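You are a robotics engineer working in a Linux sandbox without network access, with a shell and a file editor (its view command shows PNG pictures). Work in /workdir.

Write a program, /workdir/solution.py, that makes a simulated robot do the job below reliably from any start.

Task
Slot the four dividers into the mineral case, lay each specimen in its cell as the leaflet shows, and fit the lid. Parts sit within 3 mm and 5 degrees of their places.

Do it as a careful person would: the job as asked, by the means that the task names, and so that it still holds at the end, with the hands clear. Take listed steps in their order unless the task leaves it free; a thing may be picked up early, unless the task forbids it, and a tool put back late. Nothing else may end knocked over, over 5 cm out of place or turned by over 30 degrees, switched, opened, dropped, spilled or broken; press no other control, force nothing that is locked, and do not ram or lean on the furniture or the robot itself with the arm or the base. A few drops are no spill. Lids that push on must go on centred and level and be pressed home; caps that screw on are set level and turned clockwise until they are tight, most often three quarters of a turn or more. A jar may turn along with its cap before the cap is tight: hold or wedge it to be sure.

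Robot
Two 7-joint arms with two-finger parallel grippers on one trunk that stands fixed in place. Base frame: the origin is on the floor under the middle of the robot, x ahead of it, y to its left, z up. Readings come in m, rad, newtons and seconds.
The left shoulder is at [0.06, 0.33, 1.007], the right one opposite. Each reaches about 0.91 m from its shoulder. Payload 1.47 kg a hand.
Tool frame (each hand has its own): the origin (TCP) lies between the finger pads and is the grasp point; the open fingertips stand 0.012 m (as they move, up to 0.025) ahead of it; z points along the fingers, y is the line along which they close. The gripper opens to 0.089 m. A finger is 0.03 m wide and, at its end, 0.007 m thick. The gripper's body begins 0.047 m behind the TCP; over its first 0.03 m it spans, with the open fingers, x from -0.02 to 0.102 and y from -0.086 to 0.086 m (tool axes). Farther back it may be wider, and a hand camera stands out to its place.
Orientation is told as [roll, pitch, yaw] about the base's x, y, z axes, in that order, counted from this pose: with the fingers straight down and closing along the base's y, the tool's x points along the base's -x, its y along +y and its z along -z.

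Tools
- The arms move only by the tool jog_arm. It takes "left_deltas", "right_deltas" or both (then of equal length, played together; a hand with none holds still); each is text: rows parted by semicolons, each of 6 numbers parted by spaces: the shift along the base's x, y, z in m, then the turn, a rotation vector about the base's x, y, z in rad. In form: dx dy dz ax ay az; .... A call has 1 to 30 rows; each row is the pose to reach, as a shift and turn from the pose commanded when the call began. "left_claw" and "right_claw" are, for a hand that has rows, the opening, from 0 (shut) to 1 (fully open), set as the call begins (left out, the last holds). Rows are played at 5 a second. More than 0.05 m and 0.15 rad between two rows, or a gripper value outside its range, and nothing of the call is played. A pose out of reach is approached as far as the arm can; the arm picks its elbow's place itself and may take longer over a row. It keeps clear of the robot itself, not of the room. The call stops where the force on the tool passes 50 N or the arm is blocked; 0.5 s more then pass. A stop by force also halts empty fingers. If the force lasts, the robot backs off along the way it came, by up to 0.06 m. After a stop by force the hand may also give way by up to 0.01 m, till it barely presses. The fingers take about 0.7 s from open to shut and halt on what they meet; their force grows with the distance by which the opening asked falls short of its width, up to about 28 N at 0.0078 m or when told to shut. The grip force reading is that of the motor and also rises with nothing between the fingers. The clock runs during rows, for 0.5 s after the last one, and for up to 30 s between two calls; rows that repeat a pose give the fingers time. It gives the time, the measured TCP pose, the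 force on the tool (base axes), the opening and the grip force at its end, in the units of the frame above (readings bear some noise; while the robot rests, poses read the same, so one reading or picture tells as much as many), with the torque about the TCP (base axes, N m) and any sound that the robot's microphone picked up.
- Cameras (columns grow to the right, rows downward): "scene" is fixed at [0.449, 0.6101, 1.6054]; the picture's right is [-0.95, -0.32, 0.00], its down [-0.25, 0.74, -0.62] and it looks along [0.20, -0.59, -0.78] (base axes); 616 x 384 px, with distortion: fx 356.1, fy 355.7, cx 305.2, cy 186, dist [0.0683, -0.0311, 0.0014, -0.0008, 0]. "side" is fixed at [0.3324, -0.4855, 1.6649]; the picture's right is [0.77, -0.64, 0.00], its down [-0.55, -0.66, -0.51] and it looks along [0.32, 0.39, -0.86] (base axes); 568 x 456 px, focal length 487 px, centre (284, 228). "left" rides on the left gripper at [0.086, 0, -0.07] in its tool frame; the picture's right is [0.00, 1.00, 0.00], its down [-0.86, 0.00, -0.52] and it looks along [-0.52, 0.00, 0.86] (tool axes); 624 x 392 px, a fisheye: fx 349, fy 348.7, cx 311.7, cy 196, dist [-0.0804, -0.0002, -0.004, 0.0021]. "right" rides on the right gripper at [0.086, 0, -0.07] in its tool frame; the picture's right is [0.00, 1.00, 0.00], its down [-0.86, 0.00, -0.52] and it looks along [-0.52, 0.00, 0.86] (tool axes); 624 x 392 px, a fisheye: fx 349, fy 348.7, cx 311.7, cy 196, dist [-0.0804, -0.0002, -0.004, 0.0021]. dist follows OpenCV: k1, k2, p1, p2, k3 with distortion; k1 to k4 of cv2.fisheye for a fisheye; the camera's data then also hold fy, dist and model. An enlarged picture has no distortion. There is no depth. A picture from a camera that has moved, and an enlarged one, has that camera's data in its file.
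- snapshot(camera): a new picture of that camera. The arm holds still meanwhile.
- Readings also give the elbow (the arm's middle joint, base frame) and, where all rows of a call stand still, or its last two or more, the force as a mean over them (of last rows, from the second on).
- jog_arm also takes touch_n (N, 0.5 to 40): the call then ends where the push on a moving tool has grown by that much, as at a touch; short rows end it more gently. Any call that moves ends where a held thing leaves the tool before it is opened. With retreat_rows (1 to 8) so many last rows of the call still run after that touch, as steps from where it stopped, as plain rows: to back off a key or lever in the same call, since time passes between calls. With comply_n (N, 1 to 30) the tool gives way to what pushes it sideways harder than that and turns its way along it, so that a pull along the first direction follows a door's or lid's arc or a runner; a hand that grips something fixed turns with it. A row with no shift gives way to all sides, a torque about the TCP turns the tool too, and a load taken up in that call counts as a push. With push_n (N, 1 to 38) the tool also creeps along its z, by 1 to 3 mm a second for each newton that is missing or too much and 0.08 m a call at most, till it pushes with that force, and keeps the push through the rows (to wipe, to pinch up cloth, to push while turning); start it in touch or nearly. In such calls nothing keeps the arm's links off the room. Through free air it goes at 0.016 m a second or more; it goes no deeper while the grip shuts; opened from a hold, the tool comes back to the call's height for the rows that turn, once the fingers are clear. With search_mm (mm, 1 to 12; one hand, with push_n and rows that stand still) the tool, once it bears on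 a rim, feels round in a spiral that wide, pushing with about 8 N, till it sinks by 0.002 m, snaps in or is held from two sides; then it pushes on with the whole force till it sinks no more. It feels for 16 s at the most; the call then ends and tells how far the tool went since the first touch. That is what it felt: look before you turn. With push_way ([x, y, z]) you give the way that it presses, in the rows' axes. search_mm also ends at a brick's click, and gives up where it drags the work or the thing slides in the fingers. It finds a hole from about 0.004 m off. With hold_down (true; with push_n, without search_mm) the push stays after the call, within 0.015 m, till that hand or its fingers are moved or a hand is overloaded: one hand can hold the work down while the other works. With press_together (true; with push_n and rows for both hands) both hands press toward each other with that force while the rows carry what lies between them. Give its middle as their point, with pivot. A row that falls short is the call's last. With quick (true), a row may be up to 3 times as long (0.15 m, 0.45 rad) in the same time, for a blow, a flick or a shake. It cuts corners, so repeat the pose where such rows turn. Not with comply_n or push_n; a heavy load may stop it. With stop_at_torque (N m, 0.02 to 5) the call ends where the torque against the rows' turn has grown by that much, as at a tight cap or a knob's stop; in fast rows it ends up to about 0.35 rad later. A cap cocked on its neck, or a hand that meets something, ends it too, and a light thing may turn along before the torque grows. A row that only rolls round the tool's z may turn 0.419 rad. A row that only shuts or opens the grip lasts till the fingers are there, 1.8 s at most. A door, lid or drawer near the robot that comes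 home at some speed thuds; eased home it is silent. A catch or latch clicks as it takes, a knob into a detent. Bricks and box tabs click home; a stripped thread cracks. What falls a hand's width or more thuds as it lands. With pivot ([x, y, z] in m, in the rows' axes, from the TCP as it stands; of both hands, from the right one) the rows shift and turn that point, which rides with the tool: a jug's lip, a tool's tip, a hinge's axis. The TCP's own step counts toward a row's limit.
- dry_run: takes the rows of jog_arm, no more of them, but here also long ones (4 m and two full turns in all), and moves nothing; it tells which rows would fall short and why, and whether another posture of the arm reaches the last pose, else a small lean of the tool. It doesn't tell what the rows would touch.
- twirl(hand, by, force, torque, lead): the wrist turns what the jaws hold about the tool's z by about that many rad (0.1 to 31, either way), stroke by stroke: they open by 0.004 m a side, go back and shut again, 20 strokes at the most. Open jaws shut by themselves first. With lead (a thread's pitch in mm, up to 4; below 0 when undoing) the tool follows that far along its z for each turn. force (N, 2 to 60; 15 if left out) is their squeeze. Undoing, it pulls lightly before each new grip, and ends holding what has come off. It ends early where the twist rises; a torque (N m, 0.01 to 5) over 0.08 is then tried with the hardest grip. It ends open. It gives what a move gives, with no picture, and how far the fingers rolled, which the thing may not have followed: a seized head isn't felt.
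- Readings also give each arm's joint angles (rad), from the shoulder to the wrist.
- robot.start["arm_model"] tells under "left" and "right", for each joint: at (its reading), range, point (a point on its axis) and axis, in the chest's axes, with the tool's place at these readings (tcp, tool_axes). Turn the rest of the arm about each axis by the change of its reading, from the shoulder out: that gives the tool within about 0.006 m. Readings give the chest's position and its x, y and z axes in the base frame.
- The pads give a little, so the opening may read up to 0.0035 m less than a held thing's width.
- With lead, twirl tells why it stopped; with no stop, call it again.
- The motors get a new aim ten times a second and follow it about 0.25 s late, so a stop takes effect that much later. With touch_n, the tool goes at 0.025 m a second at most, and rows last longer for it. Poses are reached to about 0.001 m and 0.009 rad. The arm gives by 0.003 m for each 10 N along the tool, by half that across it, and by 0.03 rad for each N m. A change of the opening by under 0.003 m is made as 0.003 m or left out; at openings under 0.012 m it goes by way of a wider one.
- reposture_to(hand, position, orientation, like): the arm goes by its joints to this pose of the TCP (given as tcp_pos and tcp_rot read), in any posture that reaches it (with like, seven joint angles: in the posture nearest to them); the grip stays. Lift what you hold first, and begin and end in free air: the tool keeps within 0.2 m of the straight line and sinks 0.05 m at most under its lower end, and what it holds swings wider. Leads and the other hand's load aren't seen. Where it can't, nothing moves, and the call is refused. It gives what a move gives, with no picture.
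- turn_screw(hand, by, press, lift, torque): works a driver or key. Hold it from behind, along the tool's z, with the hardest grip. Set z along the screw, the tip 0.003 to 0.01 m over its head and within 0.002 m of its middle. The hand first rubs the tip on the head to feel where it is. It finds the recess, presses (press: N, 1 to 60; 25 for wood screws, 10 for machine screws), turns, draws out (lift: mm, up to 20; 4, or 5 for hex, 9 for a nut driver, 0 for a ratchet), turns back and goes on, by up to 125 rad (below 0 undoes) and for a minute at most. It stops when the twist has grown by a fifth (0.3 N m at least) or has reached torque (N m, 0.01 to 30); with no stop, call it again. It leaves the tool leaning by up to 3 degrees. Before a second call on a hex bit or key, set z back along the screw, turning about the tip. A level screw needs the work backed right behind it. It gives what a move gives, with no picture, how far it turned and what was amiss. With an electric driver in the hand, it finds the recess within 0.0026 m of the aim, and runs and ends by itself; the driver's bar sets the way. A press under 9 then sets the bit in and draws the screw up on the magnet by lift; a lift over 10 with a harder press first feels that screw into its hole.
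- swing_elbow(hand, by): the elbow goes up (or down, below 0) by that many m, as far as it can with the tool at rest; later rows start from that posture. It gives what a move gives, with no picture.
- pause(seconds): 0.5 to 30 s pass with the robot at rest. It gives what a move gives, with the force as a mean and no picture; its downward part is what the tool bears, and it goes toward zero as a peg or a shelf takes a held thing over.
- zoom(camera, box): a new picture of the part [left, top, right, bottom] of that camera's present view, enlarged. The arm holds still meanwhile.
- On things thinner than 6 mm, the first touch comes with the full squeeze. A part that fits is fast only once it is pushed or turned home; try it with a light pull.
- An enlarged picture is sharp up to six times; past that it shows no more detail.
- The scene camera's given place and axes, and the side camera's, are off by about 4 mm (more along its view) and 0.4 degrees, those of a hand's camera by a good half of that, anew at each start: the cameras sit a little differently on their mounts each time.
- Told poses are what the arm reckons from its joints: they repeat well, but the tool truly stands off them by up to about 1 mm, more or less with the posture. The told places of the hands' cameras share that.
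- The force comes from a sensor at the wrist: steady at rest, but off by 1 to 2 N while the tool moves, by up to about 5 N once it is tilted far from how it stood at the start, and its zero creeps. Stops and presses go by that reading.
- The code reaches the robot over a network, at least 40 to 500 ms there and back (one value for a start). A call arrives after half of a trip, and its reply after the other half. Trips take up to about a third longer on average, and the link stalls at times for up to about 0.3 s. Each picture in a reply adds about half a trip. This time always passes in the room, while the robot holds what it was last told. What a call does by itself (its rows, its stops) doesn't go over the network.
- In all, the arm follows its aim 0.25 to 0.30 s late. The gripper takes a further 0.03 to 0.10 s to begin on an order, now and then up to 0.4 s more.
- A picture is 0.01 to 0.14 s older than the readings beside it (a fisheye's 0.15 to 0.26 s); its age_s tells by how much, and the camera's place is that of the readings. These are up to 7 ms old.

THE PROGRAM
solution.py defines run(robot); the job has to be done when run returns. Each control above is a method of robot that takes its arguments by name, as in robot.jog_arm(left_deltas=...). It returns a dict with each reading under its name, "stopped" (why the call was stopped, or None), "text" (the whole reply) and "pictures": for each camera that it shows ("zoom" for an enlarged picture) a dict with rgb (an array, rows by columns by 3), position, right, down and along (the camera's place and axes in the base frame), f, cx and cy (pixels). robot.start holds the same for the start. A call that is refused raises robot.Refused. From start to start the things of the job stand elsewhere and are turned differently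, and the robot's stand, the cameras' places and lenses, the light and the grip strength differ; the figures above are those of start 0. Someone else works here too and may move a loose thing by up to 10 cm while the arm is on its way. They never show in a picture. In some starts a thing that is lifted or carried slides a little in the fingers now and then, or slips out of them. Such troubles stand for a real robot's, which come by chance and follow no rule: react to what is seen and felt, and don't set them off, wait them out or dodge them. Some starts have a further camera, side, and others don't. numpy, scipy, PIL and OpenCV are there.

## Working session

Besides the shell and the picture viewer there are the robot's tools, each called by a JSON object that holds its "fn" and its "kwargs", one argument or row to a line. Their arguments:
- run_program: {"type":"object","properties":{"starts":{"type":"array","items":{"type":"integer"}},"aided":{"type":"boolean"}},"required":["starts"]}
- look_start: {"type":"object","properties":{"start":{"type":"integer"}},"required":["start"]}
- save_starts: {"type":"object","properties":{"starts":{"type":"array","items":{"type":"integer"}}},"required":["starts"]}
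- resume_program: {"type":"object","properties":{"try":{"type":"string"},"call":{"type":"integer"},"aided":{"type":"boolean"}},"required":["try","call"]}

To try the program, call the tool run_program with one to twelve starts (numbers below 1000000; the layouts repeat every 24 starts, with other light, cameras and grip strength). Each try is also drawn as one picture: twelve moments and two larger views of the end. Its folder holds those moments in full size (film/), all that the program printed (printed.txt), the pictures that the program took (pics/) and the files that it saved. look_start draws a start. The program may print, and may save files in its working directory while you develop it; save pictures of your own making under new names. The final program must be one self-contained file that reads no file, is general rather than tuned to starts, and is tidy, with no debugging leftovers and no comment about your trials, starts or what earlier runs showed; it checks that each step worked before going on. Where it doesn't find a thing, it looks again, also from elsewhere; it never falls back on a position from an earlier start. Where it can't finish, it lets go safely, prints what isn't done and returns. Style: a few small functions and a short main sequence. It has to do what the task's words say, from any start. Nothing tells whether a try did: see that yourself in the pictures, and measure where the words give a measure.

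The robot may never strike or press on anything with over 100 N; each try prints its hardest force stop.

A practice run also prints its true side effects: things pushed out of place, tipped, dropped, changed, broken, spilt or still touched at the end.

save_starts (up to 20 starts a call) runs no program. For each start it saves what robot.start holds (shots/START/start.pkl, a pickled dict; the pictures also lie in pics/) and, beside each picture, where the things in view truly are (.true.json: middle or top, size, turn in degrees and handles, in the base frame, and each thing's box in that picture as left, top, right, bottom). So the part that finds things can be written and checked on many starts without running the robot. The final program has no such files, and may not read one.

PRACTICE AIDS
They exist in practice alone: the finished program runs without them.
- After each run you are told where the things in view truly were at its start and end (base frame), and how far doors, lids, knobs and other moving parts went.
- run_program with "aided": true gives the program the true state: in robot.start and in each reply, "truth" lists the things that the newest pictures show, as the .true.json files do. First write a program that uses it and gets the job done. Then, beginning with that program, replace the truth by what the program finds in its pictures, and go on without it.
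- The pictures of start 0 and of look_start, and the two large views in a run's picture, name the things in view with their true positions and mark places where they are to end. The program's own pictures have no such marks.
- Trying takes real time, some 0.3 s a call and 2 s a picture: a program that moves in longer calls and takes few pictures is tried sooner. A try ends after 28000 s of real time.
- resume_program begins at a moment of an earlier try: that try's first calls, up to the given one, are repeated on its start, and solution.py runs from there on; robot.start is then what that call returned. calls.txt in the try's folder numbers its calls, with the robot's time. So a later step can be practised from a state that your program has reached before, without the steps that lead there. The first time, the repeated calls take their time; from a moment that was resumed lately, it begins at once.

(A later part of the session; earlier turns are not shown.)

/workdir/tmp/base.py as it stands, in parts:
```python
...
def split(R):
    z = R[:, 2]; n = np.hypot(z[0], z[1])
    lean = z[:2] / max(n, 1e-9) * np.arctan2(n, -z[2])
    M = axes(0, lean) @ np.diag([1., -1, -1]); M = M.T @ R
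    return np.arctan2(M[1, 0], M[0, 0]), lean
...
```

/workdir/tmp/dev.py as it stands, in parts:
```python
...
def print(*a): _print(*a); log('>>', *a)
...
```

{"fn": "run_program", "kwargs": {
  "starts": [67,68,69,70,71,72,73,74,75,76,77,78]
}}

```text
start 67: the program ran to its end; ended at 1769 s after 637 calls; force stops 0; side effects: none; picture: runs/047_start67/film.png
truly, at the start (base frame, m): mineral case middle [0.674, 0.005, 0.767], turned -90.0 degrees; long divider middle [0.55, 0.27, 0.76], turned -90.0 degrees; short divider middle [0.77, -0.26, 0.76], turned -90.0 degrees; long divider middle [0.59, 0.27, 0.76], turned -90.0 degrees; short divider middle [0.81, -0.26, 0.76], turned -90.0 degrees; jasper specimen middle [0.563, -0.261, 0.759], turned -72.0 degrees; malachite specimen middle [0.564, -0.185, 0.759], turned -63.0 degrees; quartz specimen middle [0.716, -0.287, 0.759], turned 53.0 degrees; sodalite specimen middle [0.684, -0.366, 0.759], turned -63.0 degrees; sulphur specimen middle [0.624, -0.2, 0.759], turned 140.0 degrees; amethyst specimen middle [0.6, -0.312, 0.759], turned 168.0 degrees; rhodonite specimen middle [0.563, -0.397, 0.755], turned 119.0 degrees; obsidian specimen middle [0.701, -0.186, 0.759], turned -66.0 degrees; calcite specimen middle [0.632, -0.26, 0.759], turned -107.0 degrees; glazed case lid middle [0.73, 0.275, 0.764], turned -90.0 degrees; blue craft board middle [0.685, 0.005, 0.748], turned -90.0 degrees
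truly, at the end (base frame, m): mineral case middle [0.673, 0.004, 0.767], turned -90.0 degrees; long divider middle [0.703, 0.004, 0.768], turned -90.0 degrees; short divider middle [0.673, -0.03, 0.768], turned 180.0 degrees; long divider middle [0.644, 0.004, 0.768], turned -90.0 degrees; short divider middle [0.673, 0.038, 0.768], turned 180.0 degrees; jasper specimen middle [0.738, 0.072, 0.767], turned -91.0 degrees; malachite specimen middle [0.737, 0.005, 0.767], turned -91.0 degrees; quartz specimen middle [0.736, -0.064, 0.767], turned -90.0 degrees; sodalite specimen middle [0.677, 0.072, 0.767], turned -90.0 degrees; sulphur specimen middle [0.676, 0.003, 0.767], turned -89.0 degrees; amethyst specimen middle [0.676, -0.063, 0.767], turned -91.0 degrees; rhodonite specimen middle [0.617, 0.072, 0.767], turned -91.0 degrees; obsidian specimen middle [0.615, 0.005, 0.767], turned -90.0 degrees; calcite specimen middle [0.616, -0.063, 0.767], turned -91.0 degrees; glazed case lid middle [0.674, 0.004, 0.797], turned -90.0 degrees
The case is fitted, filled and closed.

start 68: the program ran to its end; ended at 2065 s after 718 calls; force stops 0; side effects: none; picture: runs/047_start68/film.png
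truly, at the start (base frame, m): mineral case middle [0.674, 0.055, 0.767], turned -90.0 degrees; long divider middle [0.55, 0.32, 0.76], turned -90.0 degrees; short divider middle [0.77, -0.21, 0.76], turned -90.0 degrees; long divider middle [0.59, 0.32, 0.76], turned -90.0 degrees; short divider middle [0.81, -0.21, 0.76], turned -90.0 degrees; jasper specimen middle [0.626, -0.319, 0.759], turned -26.0 degrees; malachite specimen middle [0.742, -0.35, 0.754], turned 111.0 degrees; quartz specimen middle [0.701, -0.209, 0.759], turned -107.0 degrees; sodalite specimen middle [0.712, -0.263, 0.759], turned -91.0 degrees; sulphur specimen middle [0.632, -0.135, 0.759], turned -113.0 degrees; amethyst specimen middle [0.563, -0.282, 0.759], turned -102.0 degrees; rhodonite specimen middle [0.563, -0.21, 0.759], turned -104.0 degrees; obsidian specimen middle [0.695, -0.152, 0.759], turned -83.0 degrees; calcite specimen middle [0.647, -0.194, 0.759], turned 178.0 degrees; glazed case lid middle [0.751, 0.389, 0.764], turned 179.0 degrees; blue craft board middle [0.685, 0.055, 0.748], turned -90.0 degrees
truly, at the end (base frame, m): mineral case middle [0.672, 0.053, 0.767], turned -90.0 degrees; long divider middle [0.643, 0.053, 0.768], turned -90.0 degrees; short divider middle [0.673, 0.088, 0.768], turned 180.0 degrees; long divider middle [0.703, 0.054, 0.768], turned -90.0 degrees; short divider middle [0.673, 0.019, 0.768], turned 180.0 degrees; jasper specimen middle [0.736, 0.121, 0.767], turned -90.0 degrees; malachite specimen middle [0.736, 0.054, 0.767], turned -91.0 degrees; quartz specimen middle [0.736, -0.015, 0.767], turned -90.0 degrees; sodalite specimen middle [0.675, 0.121, 0.767], turned -90.0 degrees; sulphur specimen middle [0.676, 0.054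, 0.767], turned -89.0 degrees; amethyst specimen middle [0.676, -0.015, 0.767], turned -90.0 degrees; rhodonite specimen middle [0.616, 0.122, 0.767], turned -90.0 degrees; obsidian specimen middle [0.615, 0.053, 0.767], turned -90.0 degrees; calcite specimen middle [0.616, -0.014, 0.767], turned -90.0 degrees; glazed case lid middle [0.673, 0.054, 0.797], turned 90.0 degrees
The case is fitted, filled and closed.

start 69: the program ran to its end; ended at 2165 s after 750 calls; force stops 0; side effects: none; picture: runs/047_start69/film.png
truly, at the start (base frame, m): mineral case middle [0.674, 0.055, 0.767], turned -90.0 degrees; long divider middle [0.55, 0.32, 0.76], turned -90.0 degrees; short divider middle [0.77, -0.21, 0.76], turned -90.0 degrees; long divider middle [0.59, 0.32, 0.76], turned -90.0 degrees; short divider middle [0.81, -0.21, 0.76], turned -90.0 degrees; jasper specimen middle [0.663, -0.152, 0.759], turned 26.0 degrees; malachite specimen middle [0.564, -0.135, 0.759], turned -63.0 degrees; quartz specimen middle [0.701, -0.209, 0.759], turned -107.0 degrees; sodalite specimen middle [0.701, -0.283, 0.759], turned -113.0 degrees; sulphur specimen middle [0.705, -0.352, 0.751], turned 145.0 degrees; amethyst specimen middle [0.566, -0.194, 0.759], turned -26.0 degrees; rhodonite specimen middle [0.607, -0.345, 0.755], turned 49.0 degrees; obsidian specimen middle [0.719, -0.141, 0.759], turned -84.0 degrees; calcite specimen middle [0.632, -0.21, 0.759], turned -107.0 degrees; glazed case lid middle [0.767, 0.412, 0.763], turned -167.0 degrees
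truly, at the end (base frame, m): mineral case middle [0.674, 0.051, 0.767], turned -90.0 degrees; long divider middle [0.645, 0.051, 0.768], turned -90.0 degrees; short divider middle [0.675, 0.017, 0.768], turned -180.0 degrees; long divider middle [0.705, 0.051, 0.768], turned -90.0 degrees; short divider middle [0.675, 0.085, 0.768], turned -180.0 degrees; jasper specimen middle [0.738, 0.118, 0.767], turned -90.0 degrees; malachite specimen middle [0.738, 0.05, 0.767], turned -90.0 degrees; quartz specimen middle [0.738, -0.017, 0.767], turned -90.0 degrees; sodalite specimen middle [0.677, 0.117, 0.767], turned -90.0 degrees; sulphur specimen middle [0.678, 0.05, 0.767], turned -89.0 degrees; amethyst specimen middle [0.678, -0.017, 0.767], turned -91.0 degrees; rhodonite specimen middle [0.618, 0.117, 0.767], turned -90.0 degrees; obsidian specimen middle [0.618, 0.05, 0.767], turned -90.0 degrees; calcite specimen middle [0.618, -0.018, 0.767], turned -90.0 degrees; glazed case lid middle [0.675, 0.051, 0.797], turned -90.0 degrees
The case is fitted, filled and closed.

start 70: the program ran to its end; ended at 2019 s after 680 calls; force stops 0; side effects: none; picture: runs/047_start70/film.png
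truly, at the start (base frame, m): mineral case middle [0.674, 0.055, 0.767], turned -90.0 degrees; long divider middle [0.55, 0.32, 0.76], turned -90.0 degrees; short divider middle [0.77, -0.21, 0.76], turned -90.0 degrees; long divider middle [0.59, 0.32, 0.76], turned -90.0 degrees; short divider middle [0.81, -0.21, 0.76], turned -90.0 degrees; jasper specimen middle [0.671, -0.221, 0.759], turned -133.0 degrees; malachite specimen middle [0.558, -0.154, 0.759], turned -138.0 degrees; quartz specimen middle [0.732, -0.194, 0.759], turned 160.0 degrees; sodalite specimen middle [0.762, -0.332, 0.759], turned 9.0 degrees; sulphur specimen middle [0.712, -0.354, 0.751], turned -86.0 degrees; amethyst specimen middle [0.563, -0.282, 0.759], turned -102.0 degrees; rhodonite specimen middle [0.638, -0.35, 0.754], turned -52.0 degrees; obsidian specimen middle [0.701, -0.136, 0.759], turned -66.0 degrees; calcite specimen middle [0.609, -0.218, 0.759], turned 118.0 degrees; glazed case lid middle [0.743, 0.418, 0.764], turned 110.0 degrees; blue craft board middle [0.685, 0.055, 0.748], turned -90.0 degrees
truly, at the end (base frame, m): mineral case middle [0.672, 0.054, 0.767], turned -90.0 degrees; long divider middle [0.642, 0.054, 0.768], turned -90.0 degrees; short divider middle [0.672, 0.088, 0.768], turned 180.0 degrees; long divider middle [0.702, 0.053, 0.768], turned -90.0 degrees; short divider middle [0.672, 0.02, 0.768], turned 180.0 degrees; jasper specimen middle [0.736, 0.122, 0.767], turned -90.0 degrees; malachite specimen middle [0.736, 0.054, 0.767], turned -89.0 degrees; quartz specimen middle [0.735, -0.015, 0.767], turned -90.0 degrees; sodalite specimen middle [0.675, 0.121, 0.767], turned -90.0 degrees; sulphur specimen middle [0.675, 0.053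, 0.767], turned -89.0 degrees; amethyst specimen middle [0.674, -0.013, 0.767], turned -91.0 degrees; rhodonite specimen middle [0.615, 0.121, 0.767], turned -91.0 degrees; obsidian specimen middle [0.614, 0.054, 0.767], turned -89.0 degrees; calcite specimen middle [0.614, -0.014, 0.767], turned -90.0 degrees; glazed case lid middle [0.672, 0.054, 0.797], turned 90.0 degrees
The case is fitted, filled and closed.

start 71: the program ran to its end; ended at 1694 s after 614 calls; force stops 0; side effects: none; picture: runs/047_start71/film.png
truly, at the start (base frame, m): mineral case middle [0.675, -0.045, 0.767], turned -90.0 degrees; long divider middle [0.55, 0.22, 0.76], turned -90.0 degrees; short divider middle [0.77, -0.31, 0.76], turned -90.0 degrees; long divider middle [0.59, 0.22, 0.76], turned -90.0 degrees; short divider middle [0.81, -0.31, 0.76], turned -90.0 degrees; jasper specimen middle [0.565, -0.392, 0.759], turned 107.0 degrees; malachite specimen middle [0.564, -0.235, 0.759], turned -63.0 degrees; quartz specimen middle [0.714, -0.322, 0.759], turned -64.0 degrees; sodalite specimen middle [0.685, -0.431, 0.759], turned -96.0 degrees; sulphur specimen middle [0.632, -0.236, 0.759], turned -113.0 degrees; amethyst specimen middle [0.587, -0.455, 0.751], turned 129.0 degrees; rhodonite specimen middle [0.563, -0.31, 0.759], turned -104.0 degrees; obsidian specimen middle [0.701, -0.236, 0.759], turned -66.0 degrees; calcite specimen middle [0.649, -0.319, 0.759], turned -103.0 degrees; glazed case lid middle [0.748, 0.291, 0.764], turned 104.0 degrees; blue craft board middle [0.685, -0.045, 0.748], turned -90.0 degrees
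truly, at the end (base frame, m): mineral case middle [0.673, -0.047, 0.767], turned -90.0 degrees; long divider middle [0.704, -0.047, 0.768], turned -90.0 degrees; short divider middle [0.674, -0.081, 0.768], turned 180.0 degrees; long divider middle [0.644, -0.046, 0.768], turned -90.0 degrees; short divider middle [0.674, -0.013, 0.768], turned 180.0 degrees; jasper specimen middle [0.738, 0.022, 0.767], turned -90.0 degrees; malachite specimen middle [0.737, -0.046, 0.767], turned -91.0 degrees; quartz specimen middle [0.737, -0.115, 0.767], turned -90.0 degrees; sodalite specimen middle [0.678, 0.021, 0.767], turned -90.0 degrees; sulphur specimen middle [0.677, -0.048, 0.767], turned -89.0 degrees; amethyst specimen middle [0.677, -0.114, 0.767], turned -91.0 degrees; rhodonite specimen middle [0.617, 0.021, 0.767], turned -90.0 degrees; obsidian specimen middle [0.617, -0.047, 0.767], turned -90.0 degrees; calcite specimen middle [0.617, -0.115, 0.767], turned -90.0 degrees; glazed case lid middle [0.674, -0.046, 0.797], turned 90.0 degrees
The case is fitted, filled and closed.

start 72: the program ran to its end; ended at 2068 s after 734 calls; force stops 0; side effects: none; picture: runs/047_start72/film.png
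truly, at the start (base frame, m): mineral case middle [0.674, 0.005, 0.767], turned -90.0 degrees; long divider middle [0.55, 0.27, 0.76], turned -90.0 degrees; short divider middle [0.77, -0.26, 0.76], turned -90.0 degrees; long divider middle [0.59, 0.27, 0.76], turned -90.0 degrees; short divider middle [0.81, -0.26, 0.76], turned -90.0 degrees; jasper specimen middle [0.562, -0.232, 0.759], turned 66.0 degrees; malachite specimen middle [0.667, -0.403, 0.751], turned -151.0 degrees; quartz specimen middle [0.708, -0.272, 0.759], turned 8.0 degrees; sodalite specimen middle [0.785, -0.384, 0.759], turned -11.0 degrees; sulphur specimen middle [0.632, -0.185, 0.759], turned -113.0 degrees; amethyst specimen middle [0.712, -0.344, 0.759], turned 40.0 degrees; rhodonite specimen middle [0.593, -0.393, 0.756], turned 76.0 degrees; obsidian specimen middle [0.699, -0.211, 0.759], turned -88.0 degrees; calcite specimen middle [0.632, -0.26, 0.759], turned -107.0 degrees; glazed case lid middle [0.748, 0.315, 0.764], turned 174.0 degrees; blue craft board middle [0.685, 0.005, 0.748], turned -90.0 degrees
truly, at the end (base frame, m): mineral case middle [0.674, 0.003, 0.767], turned -89.0 degrees; long divider middle [0.705, 0.003, 0.768], turned -89.0 degrees; short divider middle [0.675, -0.031, 0.768], turned -179.0 degrees; long divider middle [0.645, 0.002, 0.768], turned -89.0 degrees; short divider middle [0.674, 0.037, 0.768], turned -179.0 degrees; jasper specimen middle [0.737, 0.072, 0.767], turned -89.0 degrees; malachite specimen middle [0.738, 0.004, 0.767], turned -89.0 degrees; quartz specimen middle [0.738, -0.064, 0.767], turned -91.0 degrees; sodalite specimen middle [0.677, 0.071, 0.767], turned -88.0 degrees; sulphur specimen middle [0.678, 0.002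, 0.767], turned -88.0 degrees; amethyst specimen middle [0.679, -0.065, 0.767], turned -88.0 degrees; rhodonite specimen middle [0.618, 0.07, 0.767], turned -90.0 degrees; obsidian specimen middle [0.617, 0.002, 0.767], turned -88.0 degrees; calcite specimen middle [0.619, -0.066, 0.767], turned -90.0 degrees; glazed case lid middle [0.675, 0.002, 0.797], turned 91.0 degrees
The case is fitted, filled and closed.

start 73: the program ran to its end; ended at 2058 s after 675 calls; force stops 0; side effects: none; picture: runs/047_start73/film.png
truly, at the start (base frame, m): mineral case middle [0.675, -0.045, 0.767], turned -90.0 degrees; long divider middle [0.55, 0.22, 0.76], turned -90.0 degrees; short divider middle [0.77, -0.31, 0.76], turned -90.0 degrees; long divider middle [0.59, 0.22, 0.76], turned -90.0 degrees; short divider middle [0.81, -0.31, 0.76], turned -90.0 degrees; jasper specimen middle [0.657, -0.43, 0.759], turned -156.0 degrees; malachite specimen middle [0.589, -0.245, 0.759], turned 164.0 degrees; quartz specimen middle [0.73, -0.241, 0.759], turned 160.0 degrees; sodalite specimen middle [0.713, -0.371, 0.759], turned -49.0 degrees; sulphur specimen middle [0.651, -0.237, 0.759], turned -19.0 degrees; amethyst specimen middle [0.595, -0.366, 0.759], turned 63.0 degrees; rhodonite specimen middle [0.563, -0.31, 0.759], turned -104.0 degrees; obsidian specimen middle [0.75, -0.448, 0.755], turned -38.0 degrees; calcite specimen middle [0.721, -0.293, 0.759], turned 6.0 degrees; glazed case lid middle [0.73, 0.225, 0.764], turned -90.0 degrees; blue craft board middle [0.685, -0.045, 0.748], turned -90.0 degrees
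truly, at the end (base frame, m): mineral case middle [0.673, -0.045, 0.767], turned -90.0 degrees; long divider middle [0.644, -0.045, 0.768], turned -90.0 degrees; short divider middle [0.673, -0.011, 0.768], turned -180.0 degrees; long divider middle [0.704, -0.045, 0.768], turned -90.0 degrees; short divider middle [0.674, -0.08, 0.768], turned -180.0 degrees; jasper specimen middle [0.737, 0.023, 0.767], turned -90.0 degrees; malachite specimen middle [0.736, -0.045, 0.767], turned -90.0 degrees; quartz specimen middle [0.737, -0.113, 0.767], turned -89.0 degrees; sodalite specimen middle [0.676, 0.023, 0.767], turned -90.0 degrees; sulphur specimen middle [0.676, -0.046, 0.767], turned -89.0 degrees; amethyst specimen middle [0.677, -0.112, 0.767], turned -90.0 degrees; rhodonite specimen middle [0.617, 0.022, 0.767], turned -90.0 degrees; obsidian specimen middle [0.616, -0.046, 0.767], turned -90.0 degrees; calcite specimen middle [0.617, -0.113, 0.767], turned -91.0 degrees; glazed case lid middle [0.674, -0.045, 0.797], turned -90.0 degrees
The case is fitted, filled and closed.

start 74: the program ran to its end; ended at 2191 s after 725 calls; force stops 0; side effects: none; picture: runs/047_start74/film.png
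truly, at the start (base frame, m): mineral case middle [0.674, 0.055, 0.767], turned -90.0 degrees; long divider middle [0.55, 0.32, 0.76], turned -90.0 degrees; short divider middle [0.77, -0.21, 0.76], turned -90.0 degrees; long divider middle [0.59, 0.32, 0.76], turned -90.0 degrees; short divider middle [0.81, -0.21, 0.76], turned -90.0 degrees; jasper specimen middle [0.685, -0.347, 0.754], turned -176.0 degrees; malachite specimen middle [0.564, -0.135, 0.759], turned -63.0 degrees; quartz specimen middle [0.67, -0.203, 0.759], turned 100.0 degrees; sodalite specimen middle [0.779, -0.335, 0.759], turned 164.0 degrees; sulphur specimen middle [0.558, -0.343, 0.756], turned -38.0 degrees; amethyst specimen middle [0.619, -0.205, 0.759], turned -77.0 degrees; rhodonite specimen middle [0.72, -0.285, 0.759], turned 40.0 degrees; obsidian specimen middle [0.701, -0.136, 0.759], turned -66.0 degrees; calcite specimen middle [0.622, -0.351, 0.751], turned 119.0 degrees; glazed case lid middle [0.769, 0.395, 0.763], turned 96.0 degrees
truly, at the end (base frame, m): mineral case middle [0.676, 0.055, 0.767], turned -90.0 degrees; long divider middle [0.707, 0.054, 0.768], turned -90.0 degrees; short divider middle [0.677, 0.02, 0.768], turned 180.0 degrees; long divider middle [0.647, 0.054, 0.768], turned -90.0 degrees; short divider middle [0.677, 0.089, 0.768], turned 180.0 degrees; jasper specimen middle [0.74, 0.122, 0.767], turned -91.0 degrees; malachite specimen middle [0.74, 0.055, 0.767], turned -92.0 degrees; quartz specimen middle [0.739, -0.014, 0.767], turned -90.0 degrees; sodalite specimen middle [0.679, 0.122, 0.767], turned -90.0 degrees; sulphur specimen middle [0.679, 0.054, 0.767], turned -88.0 degrees; amethyst specimen middle [0.679, -0.012, 0.767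], turned -92.0 degrees; rhodonite specimen middle [0.62, 0.122, 0.767], turned -91.0 degrees; obsidian specimen middle [0.62, 0.055, 0.767], turned -90.0 degrees; calcite specimen middle [0.619, -0.013, 0.767], turned -91.0 degrees; glazed case lid middle [0.677, 0.054, 0.797], turned 90.0 degrees
The case is fitted, filled and closed.

start 75: the program ran to its end; ended at 1810 s after 650 calls; force stops 0; side effects: none; picture: runs/047_start75/film.png
truly, at the start (base frame, m): mineral case middle [0.675, -0.095, 0.767], turned -90.0 degrees; long divider middle [0.55, 0.17, 0.76], turned -90.0 degrees; short divider middle [0.77, -0.36, 0.76], turned -90.0 degrees; long divider middle [0.59, 0.17, 0.76], turned -90.0 degrees; short divider middle [0.81, -0.36, 0.76], turned -90.0 degrees; jasper specimen middle [0.632, -0.433, 0.759], turned -85.0 degrees; malachite specimen middle [0.564, -0.285, 0.759], turned -63.0 degrees; quartz specimen middle [0.724, -0.497, 0.754], turned -176.0 degrees; sodalite specimen middle [0.7, -0.376, 0.759], turned -31.0 degrees; sulphur specimen middle [0.593, -0.494, 0.755], turned -61.0 degrees; amethyst specimen middle [0.563, -0.432, 0.759], turned -102.0 degrees; rhodonite specimen middle [0.563, -0.36, 0.759], turned -104.0 degrees; obsidian specimen middle [0.643, -0.289, 0.759], turned -102.0 degrees; calcite specimen middle [0.632, -0.36, 0.759], turned -107.0 degrees; glazed case lid middle [0.73, 0.175, 0.764], turned -90.0 degrees; blue craft board middle [0.685, -0.095, 0.748], turned -90.0 degrees
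truly, at the end (base frame, m): mineral case middle [0.677, -0.092, 0.767], turned -91.0 degrees; long divider middle [0.648, -0.092, 0.768], turned -91.0 degrees; short divider middle [0.678, -0.058, 0.768], turned -1.0 degrees; long divider middle [0.707, -0.092, 0.768], turned -90.0 degrees; short divider middle [0.677, -0.126, 0.768], turned -1.0 degrees; jasper specimen middle [0.742, -0.024, 0.767], turned -90.0 degrees; malachite specimen middle [0.74, -0.091, 0.767], turned -90.0 degrees; quartz specimen middle [0.741, -0.161, 0.767], turned -91.0 degrees; sodalite specimen middle [0.681, -0.023, 0.767], turned -90.0 degrees; sulphur specimen middle [0.68, -0.092, 0.767], turned -90.0 degrees; amethyst specimen middle [0.679, -0.16, 0.767], turned -90.0 degrees; rhodonite specimen middle [0.622, -0.023, 0.767], turned -90.0 degrees; obsidian specimen middle [0.62, -0.091, 0.767], turned -90.0 degrees; calcite specimen middle [0.619, -0.158, 0.767], turned -91.0 degrees; glazed case lid middle [0.678, -0.092, 0.797], turned -91.0 degrees
The case is fitted, filled and closed.

start 76: the program ran to its end; ended at 2108 s after 705 calls; force stops 0; side effects: none; picture: runs/047_start76/film.png
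truly, at the start (base frame, m): mineral case middle [0.674, 0.055, 0.767], turned -90.0 degrees; long divider middle [0.55, 0.32, 0.76], turned -90.0 degrees; short divider middle [0.77, -0.21, 0.76], turned -90.0 degrees; long divider middle [0.59, 0.32, 0.76], turned -90.0 degrees; short divider middle [0.81, -0.21, 0.76], turned -90.0 degrees; jasper specimen middle [0.566, -0.303, 0.759], turned 80.0 degrees; malachite specimen middle [0.665, -0.281, 0.759], turned 93.0 degrees; quartz specimen middle [0.701, -0.209, 0.759], turned -107.0 degrees; sodalite specimen middle [0.736, -0.346, 0.755], turned -137.0 degrees; sulphur specimen middle [0.632, -0.135, 0.759], turned -113.0 degrees; amethyst specimen middle [0.666, -0.345, 0.756], turned -124.0 degrees; rhodonite specimen middle [0.563, -0.21, 0.759], turned -104.0 degrees; obsidian specimen middle [0.701, -0.136, 0.759], turned -66.0 degrees; calcite specimen middle [0.724, -0.277, 0.759], turned 127.0 degrees; glazed case lid middle [0.74, 0.417, 0.764], turned 90.0 degrees; blue craft board middle [0.685, 0.055, 0.748], turned -90.0 degrees
truly, at the end (base frame, m): mineral case middle [0.672, 0.053, 0.767], turned -90.0 degrees; long divider middle [0.703, 0.053, 0.768], turned -90.0 degrees; short divider middle [0.673, 0.019, 0.768], turned 180.0 degrees; long divider middle [0.643, 0.053, 0.768], turned -90.0 degrees; short divider middle [0.672, 0.087, 0.768], turned 180.0 degrees; jasper specimen middle [0.735, 0.121, 0.767], turned -90.0 degrees; malachite specimen middle [0.735, 0.054, 0.767], turned -91.0 degrees; quartz specimen middle [0.736, -0.016, 0.767], turned -90.0 degrees; sodalite specimen middle [0.675, 0.121, 0.767], turned -90.0 degrees; sulphur specimen middle [0.675, 0.053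, 0.767], turned -89.0 degrees; amethyst specimen middle [0.675, -0.015, 0.767], turned -91.0 degrees; rhodonite specimen middle [0.616, 0.12, 0.767], turned -90.0 degrees; obsidian specimen middle [0.615, 0.053, 0.767], turned -90.0 degrees; calcite specimen middle [0.615, -0.015, 0.767], turned -90.0 degrees; glazed case lid middle [0.672, 0.054, 0.797], turned 90.0 degrees
The case is fitted, filled and closed.

start 77: the program ran to its end; ended at 2075 s after 674 calls; force stops 0; side effects: none; picture: runs/047_start77/film.png
truly, at the start (base frame, m): mineral case middle [0.674, 0.055, 0.767], turned -90.0 degrees; long divider middle [0.55, 0.32, 0.76], turned -90.0 degrees; short divider middle [0.77, -0.21, 0.76], turned -90.0 degrees; long divider middle [0.59, 0.32, 0.76], turned -90.0 degrees; short divider middle [0.81, -0.21, 0.76], turned -90.0 degrees; jasper specimen middle [0.659, -0.311, 0.759], turned 31.0 degrees; malachite specimen middle [0.726, -0.278, 0.759], turned 24.0 degrees; quartz specimen middle [0.644, -0.227, 0.759], turned 65.0 degrees; sodalite specimen middle [0.708, -0.139, 0.759], turned -103.0 degrees; sulphur specimen middle [0.632, -0.135, 0.759], turned -113.0 degrees; amethyst specimen middle [0.563, -0.282, 0.759], turned -102.0 degrees; rhodonite specimen middle [0.556, -0.149, 0.759], turned 118.0 degrees; obsidian specimen middle [0.707, -0.209, 0.759], turned -123.0 degrees; calcite specimen middle [0.568, -0.35, 0.754], turned -44.0 degrees; glazed case lid middle [0.73, 0.325, 0.764], turned -90.0 degrees; blue craft board middle [0.685, 0.055, 0.748], turned -90.0 degrees
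truly, at the end (base frame, m): mineral case middle [0.674, 0.055, 0.767], turned -90.0 degrees; long divider middle [0.645, 0.055, 0.768], turned -90.0 degrees; short divider middle [0.675, 0.022, 0.768], turned -180.0 degrees; long divider middle [0.704, 0.055, 0.768], turned -90.0 degrees; short divider middle [0.674, 0.089, 0.768], turned -180.0 degrees; jasper specimen middle [0.738, 0.124, 0.767], turned -91.0 degrees; malachite specimen middle [0.737, 0.056, 0.767], turned -90.0 degrees; quartz specimen middle [0.738, -0.014, 0.767], turned -89.0 degrees; sodalite specimen middle [0.677, 0.123, 0.767], turned -90.0 degrees; sulphur specimen middle [0.678, 0.054, 0.767], turned -89.0 degrees; amethyst specimen middle [0.677, -0.012, 0.767], turned -88.0 degrees; rhodonite specimen middle [0.618, 0.123, 0.767], turned -90.0 degrees; obsidian specimen middle [0.617, 0.054, 0.767], turned -90.0 degrees; calcite specimen middle [0.618, -0.013, 0.767], turned -90.0 degrees; glazed case lid middle [0.674, 0.056, 0.797], turned -90.0 degrees
The case is fitted, filled and closed.

start 78: the program ran to its end; ended at 2254 s after 728 calls; force stops 0; side effects: none; picture: runs/047_start78/film.png
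truly, at the start (base frame, m): mineral case middle [0.674, 0.055, 0.767], turned -90.0 degrees; long divider middle [0.55, 0.32, 0.76], turned -90.0 degrees; short divider middle [0.77, -0.21, 0.76], turned -90.0 degrees; long divider middle [0.59, 0.32, 0.76], turned -90.0 degrees; short divider middle [0.81, -0.21, 0.76], turned -90.0 degrees; jasper specimen middle [0.674, -0.281, 0.759], turned 104.0 degrees; malachite specimen middle [0.671, -0.356, 0.753], turned 176.0 degrees; quartz specimen middle [0.765, -0.348, 0.755], turned 116.0 degrees; sodalite specimen middle [0.622, -0.354, 0.751], turned 52.0 degrees; sulphur specimen middle [0.632, -0.135, 0.759], turned -113.0 degrees; amethyst specimen middle [0.563, -0.282, 0.759], turned -102.0 degrees; rhodonite specimen middle [0.556, -0.139, 0.759], turned -138.0 degrees; obsidian specimen middle [0.701, -0.136, 0.759], turned -66.0 degrees; calcite specimen middle [0.571, -0.203, 0.759], turned -24.0 degrees; glazed case lid middle [0.73, 0.325, 0.764], turned -90.0 degrees; blue craft board middle [0.685, 0.055, 0.748], turned -90.0 degrees
truly, at the end (base frame, m): mineral case middle [0.673, 0.056, 0.767], turned -90.0 degrees; long divider middle [0.644, 0.056, 0.768], turned -90.0 degrees; short divider middle [0.674, 0.022, 0.768], turned -180.0 degrees; long divider middle [0.704, 0.056, 0.768], turned -90.0 degrees; short divider middle [0.674, 0.09, 0.768], turned -180.0 degrees; jasper specimen middle [0.737, 0.124, 0.767], turned -90.0 degrees; malachite specimen middle [0.737, 0.057, 0.767], turned -90.0 degrees; quartz specimen middle [0.738, -0.011, 0.767], turned -90.0 degrees; sodalite specimen middle [0.677, 0.124, 0.767], turned -89.0 degrees; sulphur specimen middle [0.677, 0.055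, 0.767], turned -88.0 degrees; amethyst specimen middle [0.677, -0.011, 0.767], turned -91.0 degrees; rhodonite specimen middle [0.618, 0.123, 0.767], turned -89.0 degrees; obsidian specimen middle [0.616, 0.055, 0.767], turned -90.0 degrees; calcite specimen middle [0.618, -0.011, 0.767], turned -90.0 degrees; glazed case lid middle [0.674, 0.056, 0.797], turned -90.0 degrees
The case is fitted, filled and closed.
```

```bash
cd /workdir; cmp solution.py old/final16.py && echo same; ls runs/047_start68; ls runs/047_start68/pics | wc -l; head -5 runs/047_start68/calls.txt; for r in runs/047_*; do echo $r $(wc -l < $r/calls.txt) $(cat $r/printed.txt | head -3); done; grep -il -E "left the tool|slip" runs/047_*/*.txt | head; ls runs/047_start68/film | head -20
```

```text
same
calls.txt
film
film.png
pics
printed.txt
solution.py
534
1 6.6 s jog_arm
2 11.5 s jog_arm
3 13.6 s reposture_to
4 20.3 s jog_arm
5 24.5 s jog_arm
runs/047_start67 637 The case is fitted, filled and closed.
runs/047_start68 718 The case is fitted, filled and closed.
runs/047_start69 750 The case is fitted, filled and closed.
runs/047_start70 680 The case is fitted, filled and closed.
runs/047_start71 614 The case is fitted, filled and closed.
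runs/047_start72 734 The case is fitted, filled and closed.
runs/047_start73 675 The case is fitted, filled and closed.
runs/047_start74 725 The case is fitted, filled and closed.
runs/047_start75 650 The case is fitted, filled and closed.
runs/047_start76 705 The case is fitted, filled and closed.
runs/047_start77 674 The case is fitted, filled and closed.
runs/047_start78 728 The case is fitted, filled and closed.
00_0s.png
01_42s.png
02_122s.png
03_195s.png
04_321s.png
05_461s.png
06_722s.png
07_990s.png
08_1232s.png
09_1455s.png
10_1801s.png
11_2065s.png
```

View /workdir/runs/047_start78/film.png

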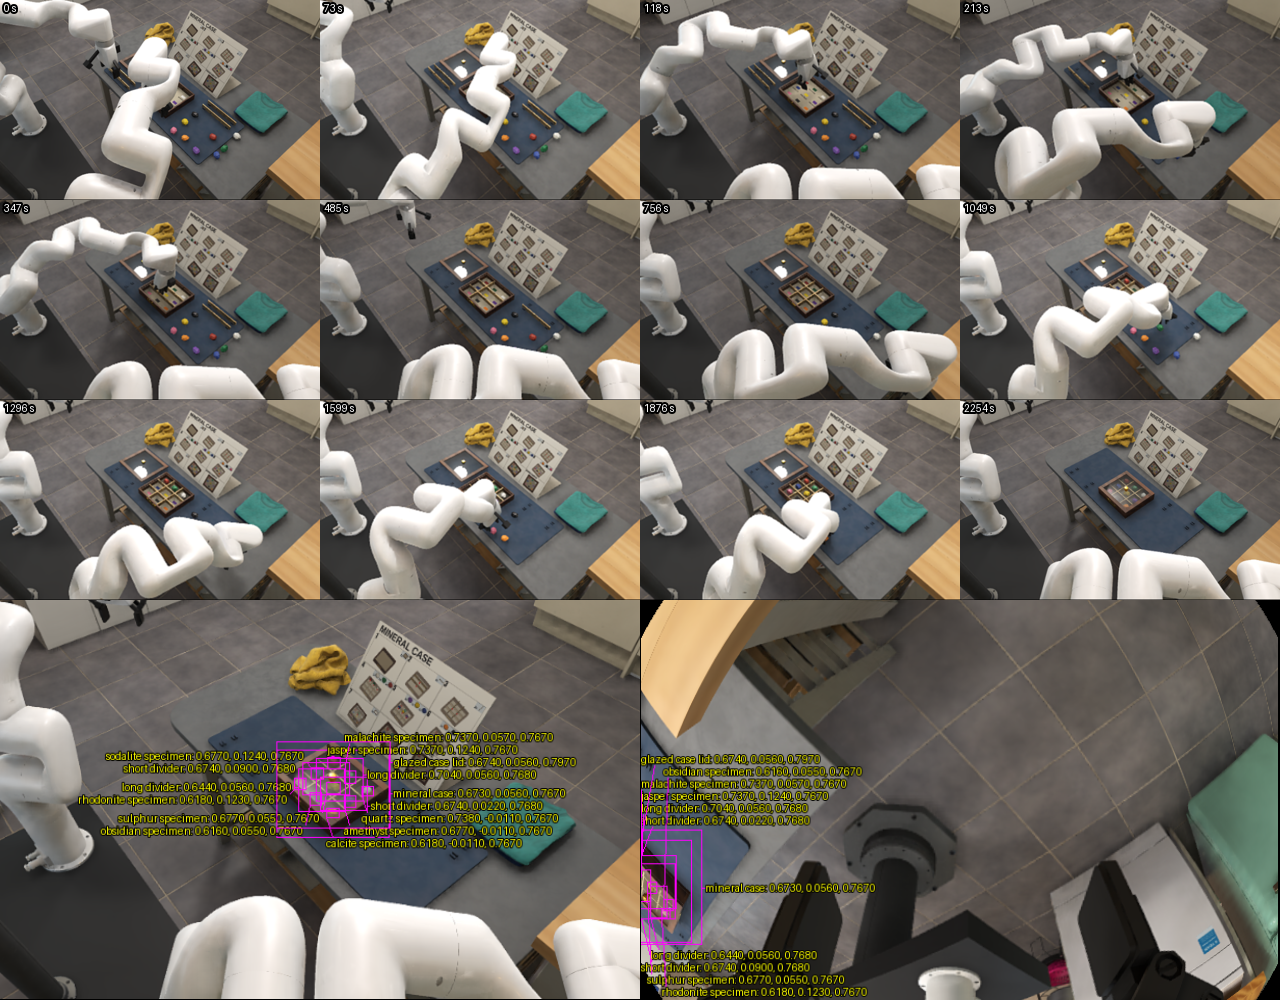

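```bash
cd /workdir; cat > tmp/chk47.py <<'E'
import numpy as np
# case; 4 dividers; 9 specimens; lid  (x, y in mm, turn in degrees)
D={
67:"673 4 -90;703 4 -90;673 -30 180;644 4 -90;673 38 180;738 72 -91;737 5 -91;736 -64 -90;677 72 -90;676 3 -89;676 -63 -91;617 72 -91;615 5 -90;616 -63 -91;674 4 -90",
68:"672 53 -90;643 53 -90;673 88 180;703 54 -90;673 19 180;736 121 -90;736 54 -91;736 -15 -90;675 121 -90;676 54 -89;676 -15 -90;616 122 -90;615 53 -90;616 -14 -90;673 54 90",
69:"674 51 -90;645 51 -90;675 17 -180;705 51 -90;675 85 -180;738 118 -90;738 50 -90;738 -17 -90;677 117 -90;678 50 -89;678 -17 -91;618 117 -90;618 50 -90;618 -18 -90;675 51 -90",
70:"672 54 -90;642 54 -90;672 88 180;702 53 -90;672 20 180;736 122 -90;736 54 -89;735 -15 -90;675 121 -90;675 53 -89;674 -13 -91;615 121 -91;614 54 -89;614 -14 -90;672 54 90",
71:"673 -47 -90;704 -47 -90;674 -81 180;644 -46 -90;674 -13 180;738 22 -90;737 -46 -91;737 -115 -90;678 21 -90;677 -48 -89;677 -114 -91;617 21 -90;617 -47 -90;617 -115 -90;674 -46 90",
72:"674 3 -89;705 3 -89;675 -31 -179;645 2 -89;674 37 -179;737 72 -89;738 4 -89;738 -64 -91;677 71 -88;678 2 -88;679 -65 -88;618 70 -90;617 2 -88;619 -66 -90;675 2 91",
73:"673 -45 -90;644 -45 -90;673 -11 -180;704 -45 -90;674 -80 -180;737 23 -90;736 -45 -90;737 -113 -89;676 23 -90;676 -46 -89;677 -112 -90;617 22 -90;616 -46 -90;617 -113 -91;674 -45 -90",
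74:"676 55 -90;707 54 -90;677 20 180;647 54 -90;677 89 180;740 122 -91;740 55 -92;739 -14 -90;679 122 -90;679 54 -88;679 -12 -92;620 122 -91;620 55 -90;619 -13 -91;677 54 90",
75:"677 -92 -91;648 -92 -91;678 -58 -1;707 -92 -90;677 -126 -1;742 -24 -90;740 -91 -90;741 -161 -91;681 -23 -90;680 -92 -90;679 -160 -90;622 -23 -90;620 -91 -90;619 -158 -91;678 -92 -91",
76:"672 53 -90;703 53 -90;673 19 180;643 53 -90;672 87 180;735 121 -90;735 54 -91;736 -16 -90;675 121 -90;675 53 -89;675 -15 -91;616 120 -90;615 53 -90;615 -15 -90;672 54 90",
77:"674 55 -90;645 55 -90;675 22 -180;704 55 -90;674 89 -180;738 124 -91;737 56 -90;738 -14 -89;677 123 -90;678 54 -89;677 -12 -88;618 123 -90;617 54 -90;618 -13 -90;674 56 -90",
78:"673 56 -90;644 56 -90;674 22 -180;704 56 -90;674 90 -180;737 124 -90;737 57 -90;738 -11 -90;677 124 -89;677 55 -88;677 -11 -91;618 123 -89;616 55 -90;618 -11 -90;674 56 -90"}
for s,t in D.items():
    a=np.array([r.split() for r in t.split(';')],float); th=np.radians(a[0,2]+90); R=np.array([[np.cos(th),-np.sin(th)],[np.sin(th),np.cos(th)]])
    p=(a[:,:2]-a[0,:2])@R; cells=np.array([(x+3,y) for x in (60,0,-60) for y in (68,0,-68)])
    dv=max(min(np.hypot(*(q-g)) for g in ((30,0),(-30,0),(0,34),(0,-34))) for q in p[1:5])
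    print(s,'dividers %.1f mm, specimens %.1f mm %.0f deg, lid %.1f mm'%(dv,np.linalg.norm(p[5:14]-cells,axis=1).max(),abs(a[5:14,2]-a[0,2]).max(),np.hypot(*p[14])))
E
python3 tmp/chk47.py
cat > tmp/seq.py <<'E'
import sys,glob,itertools,collections
for r in sorted(sum((glob.glob(g) for g in sys.argv[1:]),[])):
    L=[l.split() for l in open(r+'/calls.txt')]; t=[0]+[float(l[1]) for l in L]
    C=[(int(l[0]),l[3],t[i+1]-t[i]) for i,l in enumerate(L)]
    G=[(k,list(g)) for k,g in itertools.groupby(C,key=lambda c:c[1]=='zoom')]
    out=[]; n=collections.Counter()
    for i,(k,g) in enumerate(G[1:-1],1):
        if k or len(g)<4 or len(G[i-1][1])!=1: continue
        d=[c[2] for c in g]
        if d[0]<2.6 and 2.3<d[1]<5.5 and d[2]<2.2:   # approach, feel, shut
            z=len(G[i+1][1]); kind='seat' if z>=2 and len(g)<=6 else 'rest' if len(g)>=8 else 'CUT'
            n[kind]+=1
            if kind=='CUT': out.append('c%d(%d)'%(g[0][0],len(g)))
    print(r,dict(n),*out)
E
python3 tmp/seq.py 'runs/037_*' 'runs/047_*'; grep -H "left the tool" runs/037_*/log.txt | cut -c1-45
```

```text
67 dividers 1.0 mm, specimens 2.0 mm 1 deg, lid 1.0 mm
68 dividers 1.4 mm, specimens 1.4 mm 1 deg, lid 1.4 mm
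69 dividers 1.0 mm, specimens 2.2 mm 1 deg, lid 1.0 mm
70 dividers 1.0 mm, specimens 1.4 mm 1 deg, lid 0.0 mm
71 dividers 1.4 mm, specimens 2.2 mm 1 deg, lid 1.4 mm
72 dividers 1.1 mm, specimens 2.2 mm 2 deg, lid 1.4 mm
73 dividers 1.4 mm, specimens 1.4 mm 1 deg, lid 1.0 mm
74 dividers 1.4 mm, specimens 1.4 mm 2 deg, lid 1.4 mm
75 dividers 1.1 mm, specimens 2.2 mm 1 deg, lid 1.0 mm
76 dividers 1.0 mm, specimens 1.4 mm 1 deg, lid 1.0 mm
77 dividers 1.4 mm, specimens 1.4 mm 2 deg, lid 1.0 mm
78 dividers 1.0 mm, specimens 2.2 mm 2 deg, lid 1.0 mm
runs/037_start54 {'seat': 13, 'rest': 4, 'CUT': 1} c260(6)
runs/037_start55 {'seat': 13, 'rest': 2}
runs/037_start56 {'seat': 14, 'rest': 2}
runs/037_start57 {'seat': 14, 'rest': 3}
runs/037_start58 {'seat': 14, 'rest': 2}
runs/037_start59 {'seat': 14, 'rest': 3}
runs/037_start60 {'seat': 14, 'CUT': 2, 'rest': 2} c353(6) c468(5)
runs/037_start61 {'CUT': 16, 'rest': 4, 'seat': 13} c50(5) c79(6) c95(6) c139(6) c154(6) c171(6) c186(6) c202(6) c218(6) c233(6) c248(6) c263(6) c278(6) c293(6) c308(6) c323(6)
runs/037_start62 {'seat': 14, 'rest': 3}
runs/037_start63 {'seat': 13, 'rest': 4}
runs/037_start65 {'seat': 14, 'rest': 3}
runs/037_start66 {'seat': 14, 'CUT': 1, 'rest': 4} c191(5)
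runs/047_start67 {'seat': 14, 'rest': 2}
runs/047_start68 {'seat': 14, 'rest': 4}
runs/047_start69 {'seat': 14, 'CUT': 1, 'rest': 6} c159(5)
runs/047_start70 {'seat': 14, 'rest': 3}
runs/047_start71 {'seat': 14}
runs/047_start72 {'seat': 14, 'rest': 2, 'CUT': 1} c360(6)
runs/047_start73 {'seat': 14, 'rest': 2, 'CUT': 1} c232(6)
runs/047_start74 {'seat': 14, 'rest': 5}
runs/047_start75 {'seat': 14, 'rest': 1}
runs/047_start76 {'seat': 14, 'rest': 4}
runs/047_start77 {'seat': 14, 'rest': 2}
runs/047_start78 {'seat': 14, 'rest': 4, 'CUT': 1} c258(6)
runs/037_start60/log.txt:   c471 t1416 r 20 [
runs/037_start61/log.txt:   c53 t178 l 14 [0.
runs/037_start66/log.txt:   c194 t563 r 25 [ 
```

```bash
cd /workdir; ls runs/047_start69/pics | sed -n 1,6p; for x in 54:260 60:353; do grep -v look runs/037_start${x%:*}/log.txt | awk -v c="c${x#*:}" '$1==c{f=1} f&&n++<9' | cut -c1-110; echo; done; cat > tmp/cut.py <<'E'
import glob,cv2,numpy as np
rows=[]
for s,c in ((69,159),(72,360),(73,232),(78,258)):
    L=[l.split() for l in open(f'runs/047_start{s}/calls.txt')]
    z=[int(l[0]) for l in L if l[3]=='zoom']; F=sorted(glob.glob(f'runs/047_start{s}/pics/*zoom*.png')); k=max(i for i,n in enumerate(z) if n<c)
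    print(s,len(z),len(F),[(l[0],l[1],l[3][0]) for l in L[c-2:c+12]])
    row=[]
    for i in range(k,k+5):
        im=cv2.resize(cv2.imread(F[i]),(300,300)); cv2.putText(im,f'{s} c{z[i]}',(5,20),0,0.6,(0,255,255),2); row.append(im)
    rows.append(np.hstack(row))
cv2.imwrite('tmp/cut.png',np.vstack(rows))
E
python3 tmp/cut.py
```

```text
000_left.json
000_left.png
000_right.json
000_right.png
000_scene.json
000_scene.png
   c260 t867 r 2 [ 0.683  -0.3596  0.8114] [-1.81 -0.25  0.01] err [-0.   0.   0.3] [ 2.  2. -4.] F [-0.2, -0.
   c261 t871 r 15 [ 0.6733 -0.3593  0.7726] [-1.81 -0.25  0.01] err [ 0.3 -0.3 -0.3] [ 2.  2. -4.] F [0.3, -1.
  feel 3N left 0.5 (0s)
   c262 t872 r 2 [ 0.6734 -0.3594  0.7725] [-1.81 -0.25  0.01] err [ 1.2 -0.2  3.6] [ 1. -0. -1.] F [-0.3, -1.
   c263 t874 r 2 [ 0.6746 -0.3596  0.7761] [-1.81 -0.25  0.01] err [0.2 0.2 1.6] [ 0.  2. -2.] F [-0.2, -0.6, 
   c264 t877 r 10 [ 0.6868 -0.36    0.825 ] [-1.81 -0.25  0.01] err [-1.4 -0.2 -3.9] [ 0.  1. -2.] F [0.4, -0.
TAKE malachite False width 40.8 (35.2) (0s)
   c265 t880 r 9 [ 0.6287 -0.3573  0.851 ] [-1.65 -0.07 -0.1 ] err [ 0.3  0.2 -0.3] [-0. -3.  3.] F [0.5, -1.2
   c268 t889 r 33 [ 0.6269 -0.3523  0.8511] [0.52 0.09 0.05] err [ 0.4  0.4 -0.2] [3. 3. 2.] F [0.4, -0.3, 0.5

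   c353 t1076 r 2 [ 0.7245 -0.5152  0.8109] [1.04 0.1  0.32] err [-0.2 -0.1 -0. ] [ 1.  7. -1.] F [-0.1, -0.7,
   c354 t1080 r 15 [ 0.7285 -0.5026  0.7732] [1.04 0.1  0.32] err [-0.1 -0.2 -0.1] [ 3. -1. -1.] F [-0.1, -0.5
  feel 3N left 0.3 (0s)
   c355 t1082 r 2 [ 0.7285 -0.5026  0.7732] [1.04 0.1  0.32] err [ 1.  -0.5  3.1] [-6. -9. -2.] F [0.3, -0.8, 
   c356 t1083 r 2 [ 0.7295 -0.5031  0.7763] [1.04 0.11 0.32] err [-1.   0.9 -3.1] [ 4. 11. -1.] F [-0.1, -0.4,
   c357 t1086 r 10 [ 0.7235 -0.518   0.8204] [1.03 0.1  0.32] err [-0.4  0.1  0.4] [-0.  0. -0.] F [-0.1, -0.4
TAKE amethyst False width 48.4 (34.9) (0s)
   c358 t1092 r 21 [ 0.663  -0.5028  0.8503] [2.26 0.06 0.2 ] err [-0.2  0.1  0.1] [5. 0. 2.] F [-0.3, -0.4, -
   c360 t1098 r 27 [ 0.6801 -0.4931  0.8514] [0.54 0.07 0.05] err [-0. -1. -0.] [-0. -1.  7.] F [-0.3, -0.1, -

69 272 272 [('158', '506.5', 'z'), ('159', '507.6', 'j'), ('160', '511.1', 'j'), ('161', '512.5', 'j'), ('162', '514.8', 'j'), ('163', '519.9', 'j'), ('164', '520.0', 'z'), ('165', '526.7', 'j'), ('166', '529.1', 'j'), ('167', '529.2', 'z'), ('168', '534.4', 'j'), ('169', '534.5', 'z'), ('170', '548.9', 'j'), ('171', '550.1', 'j')]
72 275 275 [('359', '1084.9', 'z'), ('360', '1086.0', 'j'), ('361', '1089.7', 'j'), ('362', '1091.2', 'j'), ('363', '1093.9', 'j'), ('364', '1096.5', 'j'), ('365', '1100.8', 'j'), ('366', '1100.9', 'z'), ('367', '1107.0', 'j'), ('368', '1107.1', 'z'), ('369', '1112.6', 'j'), ('370', '1112.7', 'z'), ('371', '1112.9', 'z'), ('372', '1113.1', 'z')]
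73 262 262 [('231', '783.7', 'z'), ('232', '785.1', 'j'), ('233', '788.9', 'j'), ('234', '790.3', 'j'), ('235', '793.1', 'j'), ('236', '796.0', 'j'), ('237', '799.8', 'j'), ('238', '800.0', 'z'), ('239', '807.0', 'j'), ('240', '808.2', 'j'), ('241', '808.5', 'z'), ('242', '814.4', 'j'), ('243', '814.7', 'z'), ('244', '819.2', 'j')]
78 271 271 [('257', '886.7', 'z'), ('258', '887.9', 'j'), ('259', '891.6', 'j'), ('260', '893.0', 'j'), ('261', '895.2', 'j'), ('262', '897.9', 'j'), ('263', '901.8', 'j'), ('264', '902.0', 'z'), ('265', '908.8', 'j'), ('266', '909.9', 'j'), ('267', '910.1', 'z'), ('268', '916.5', 'j'), ('269', '916.7', 'z'), ('270', '921.1', 'j')]
```

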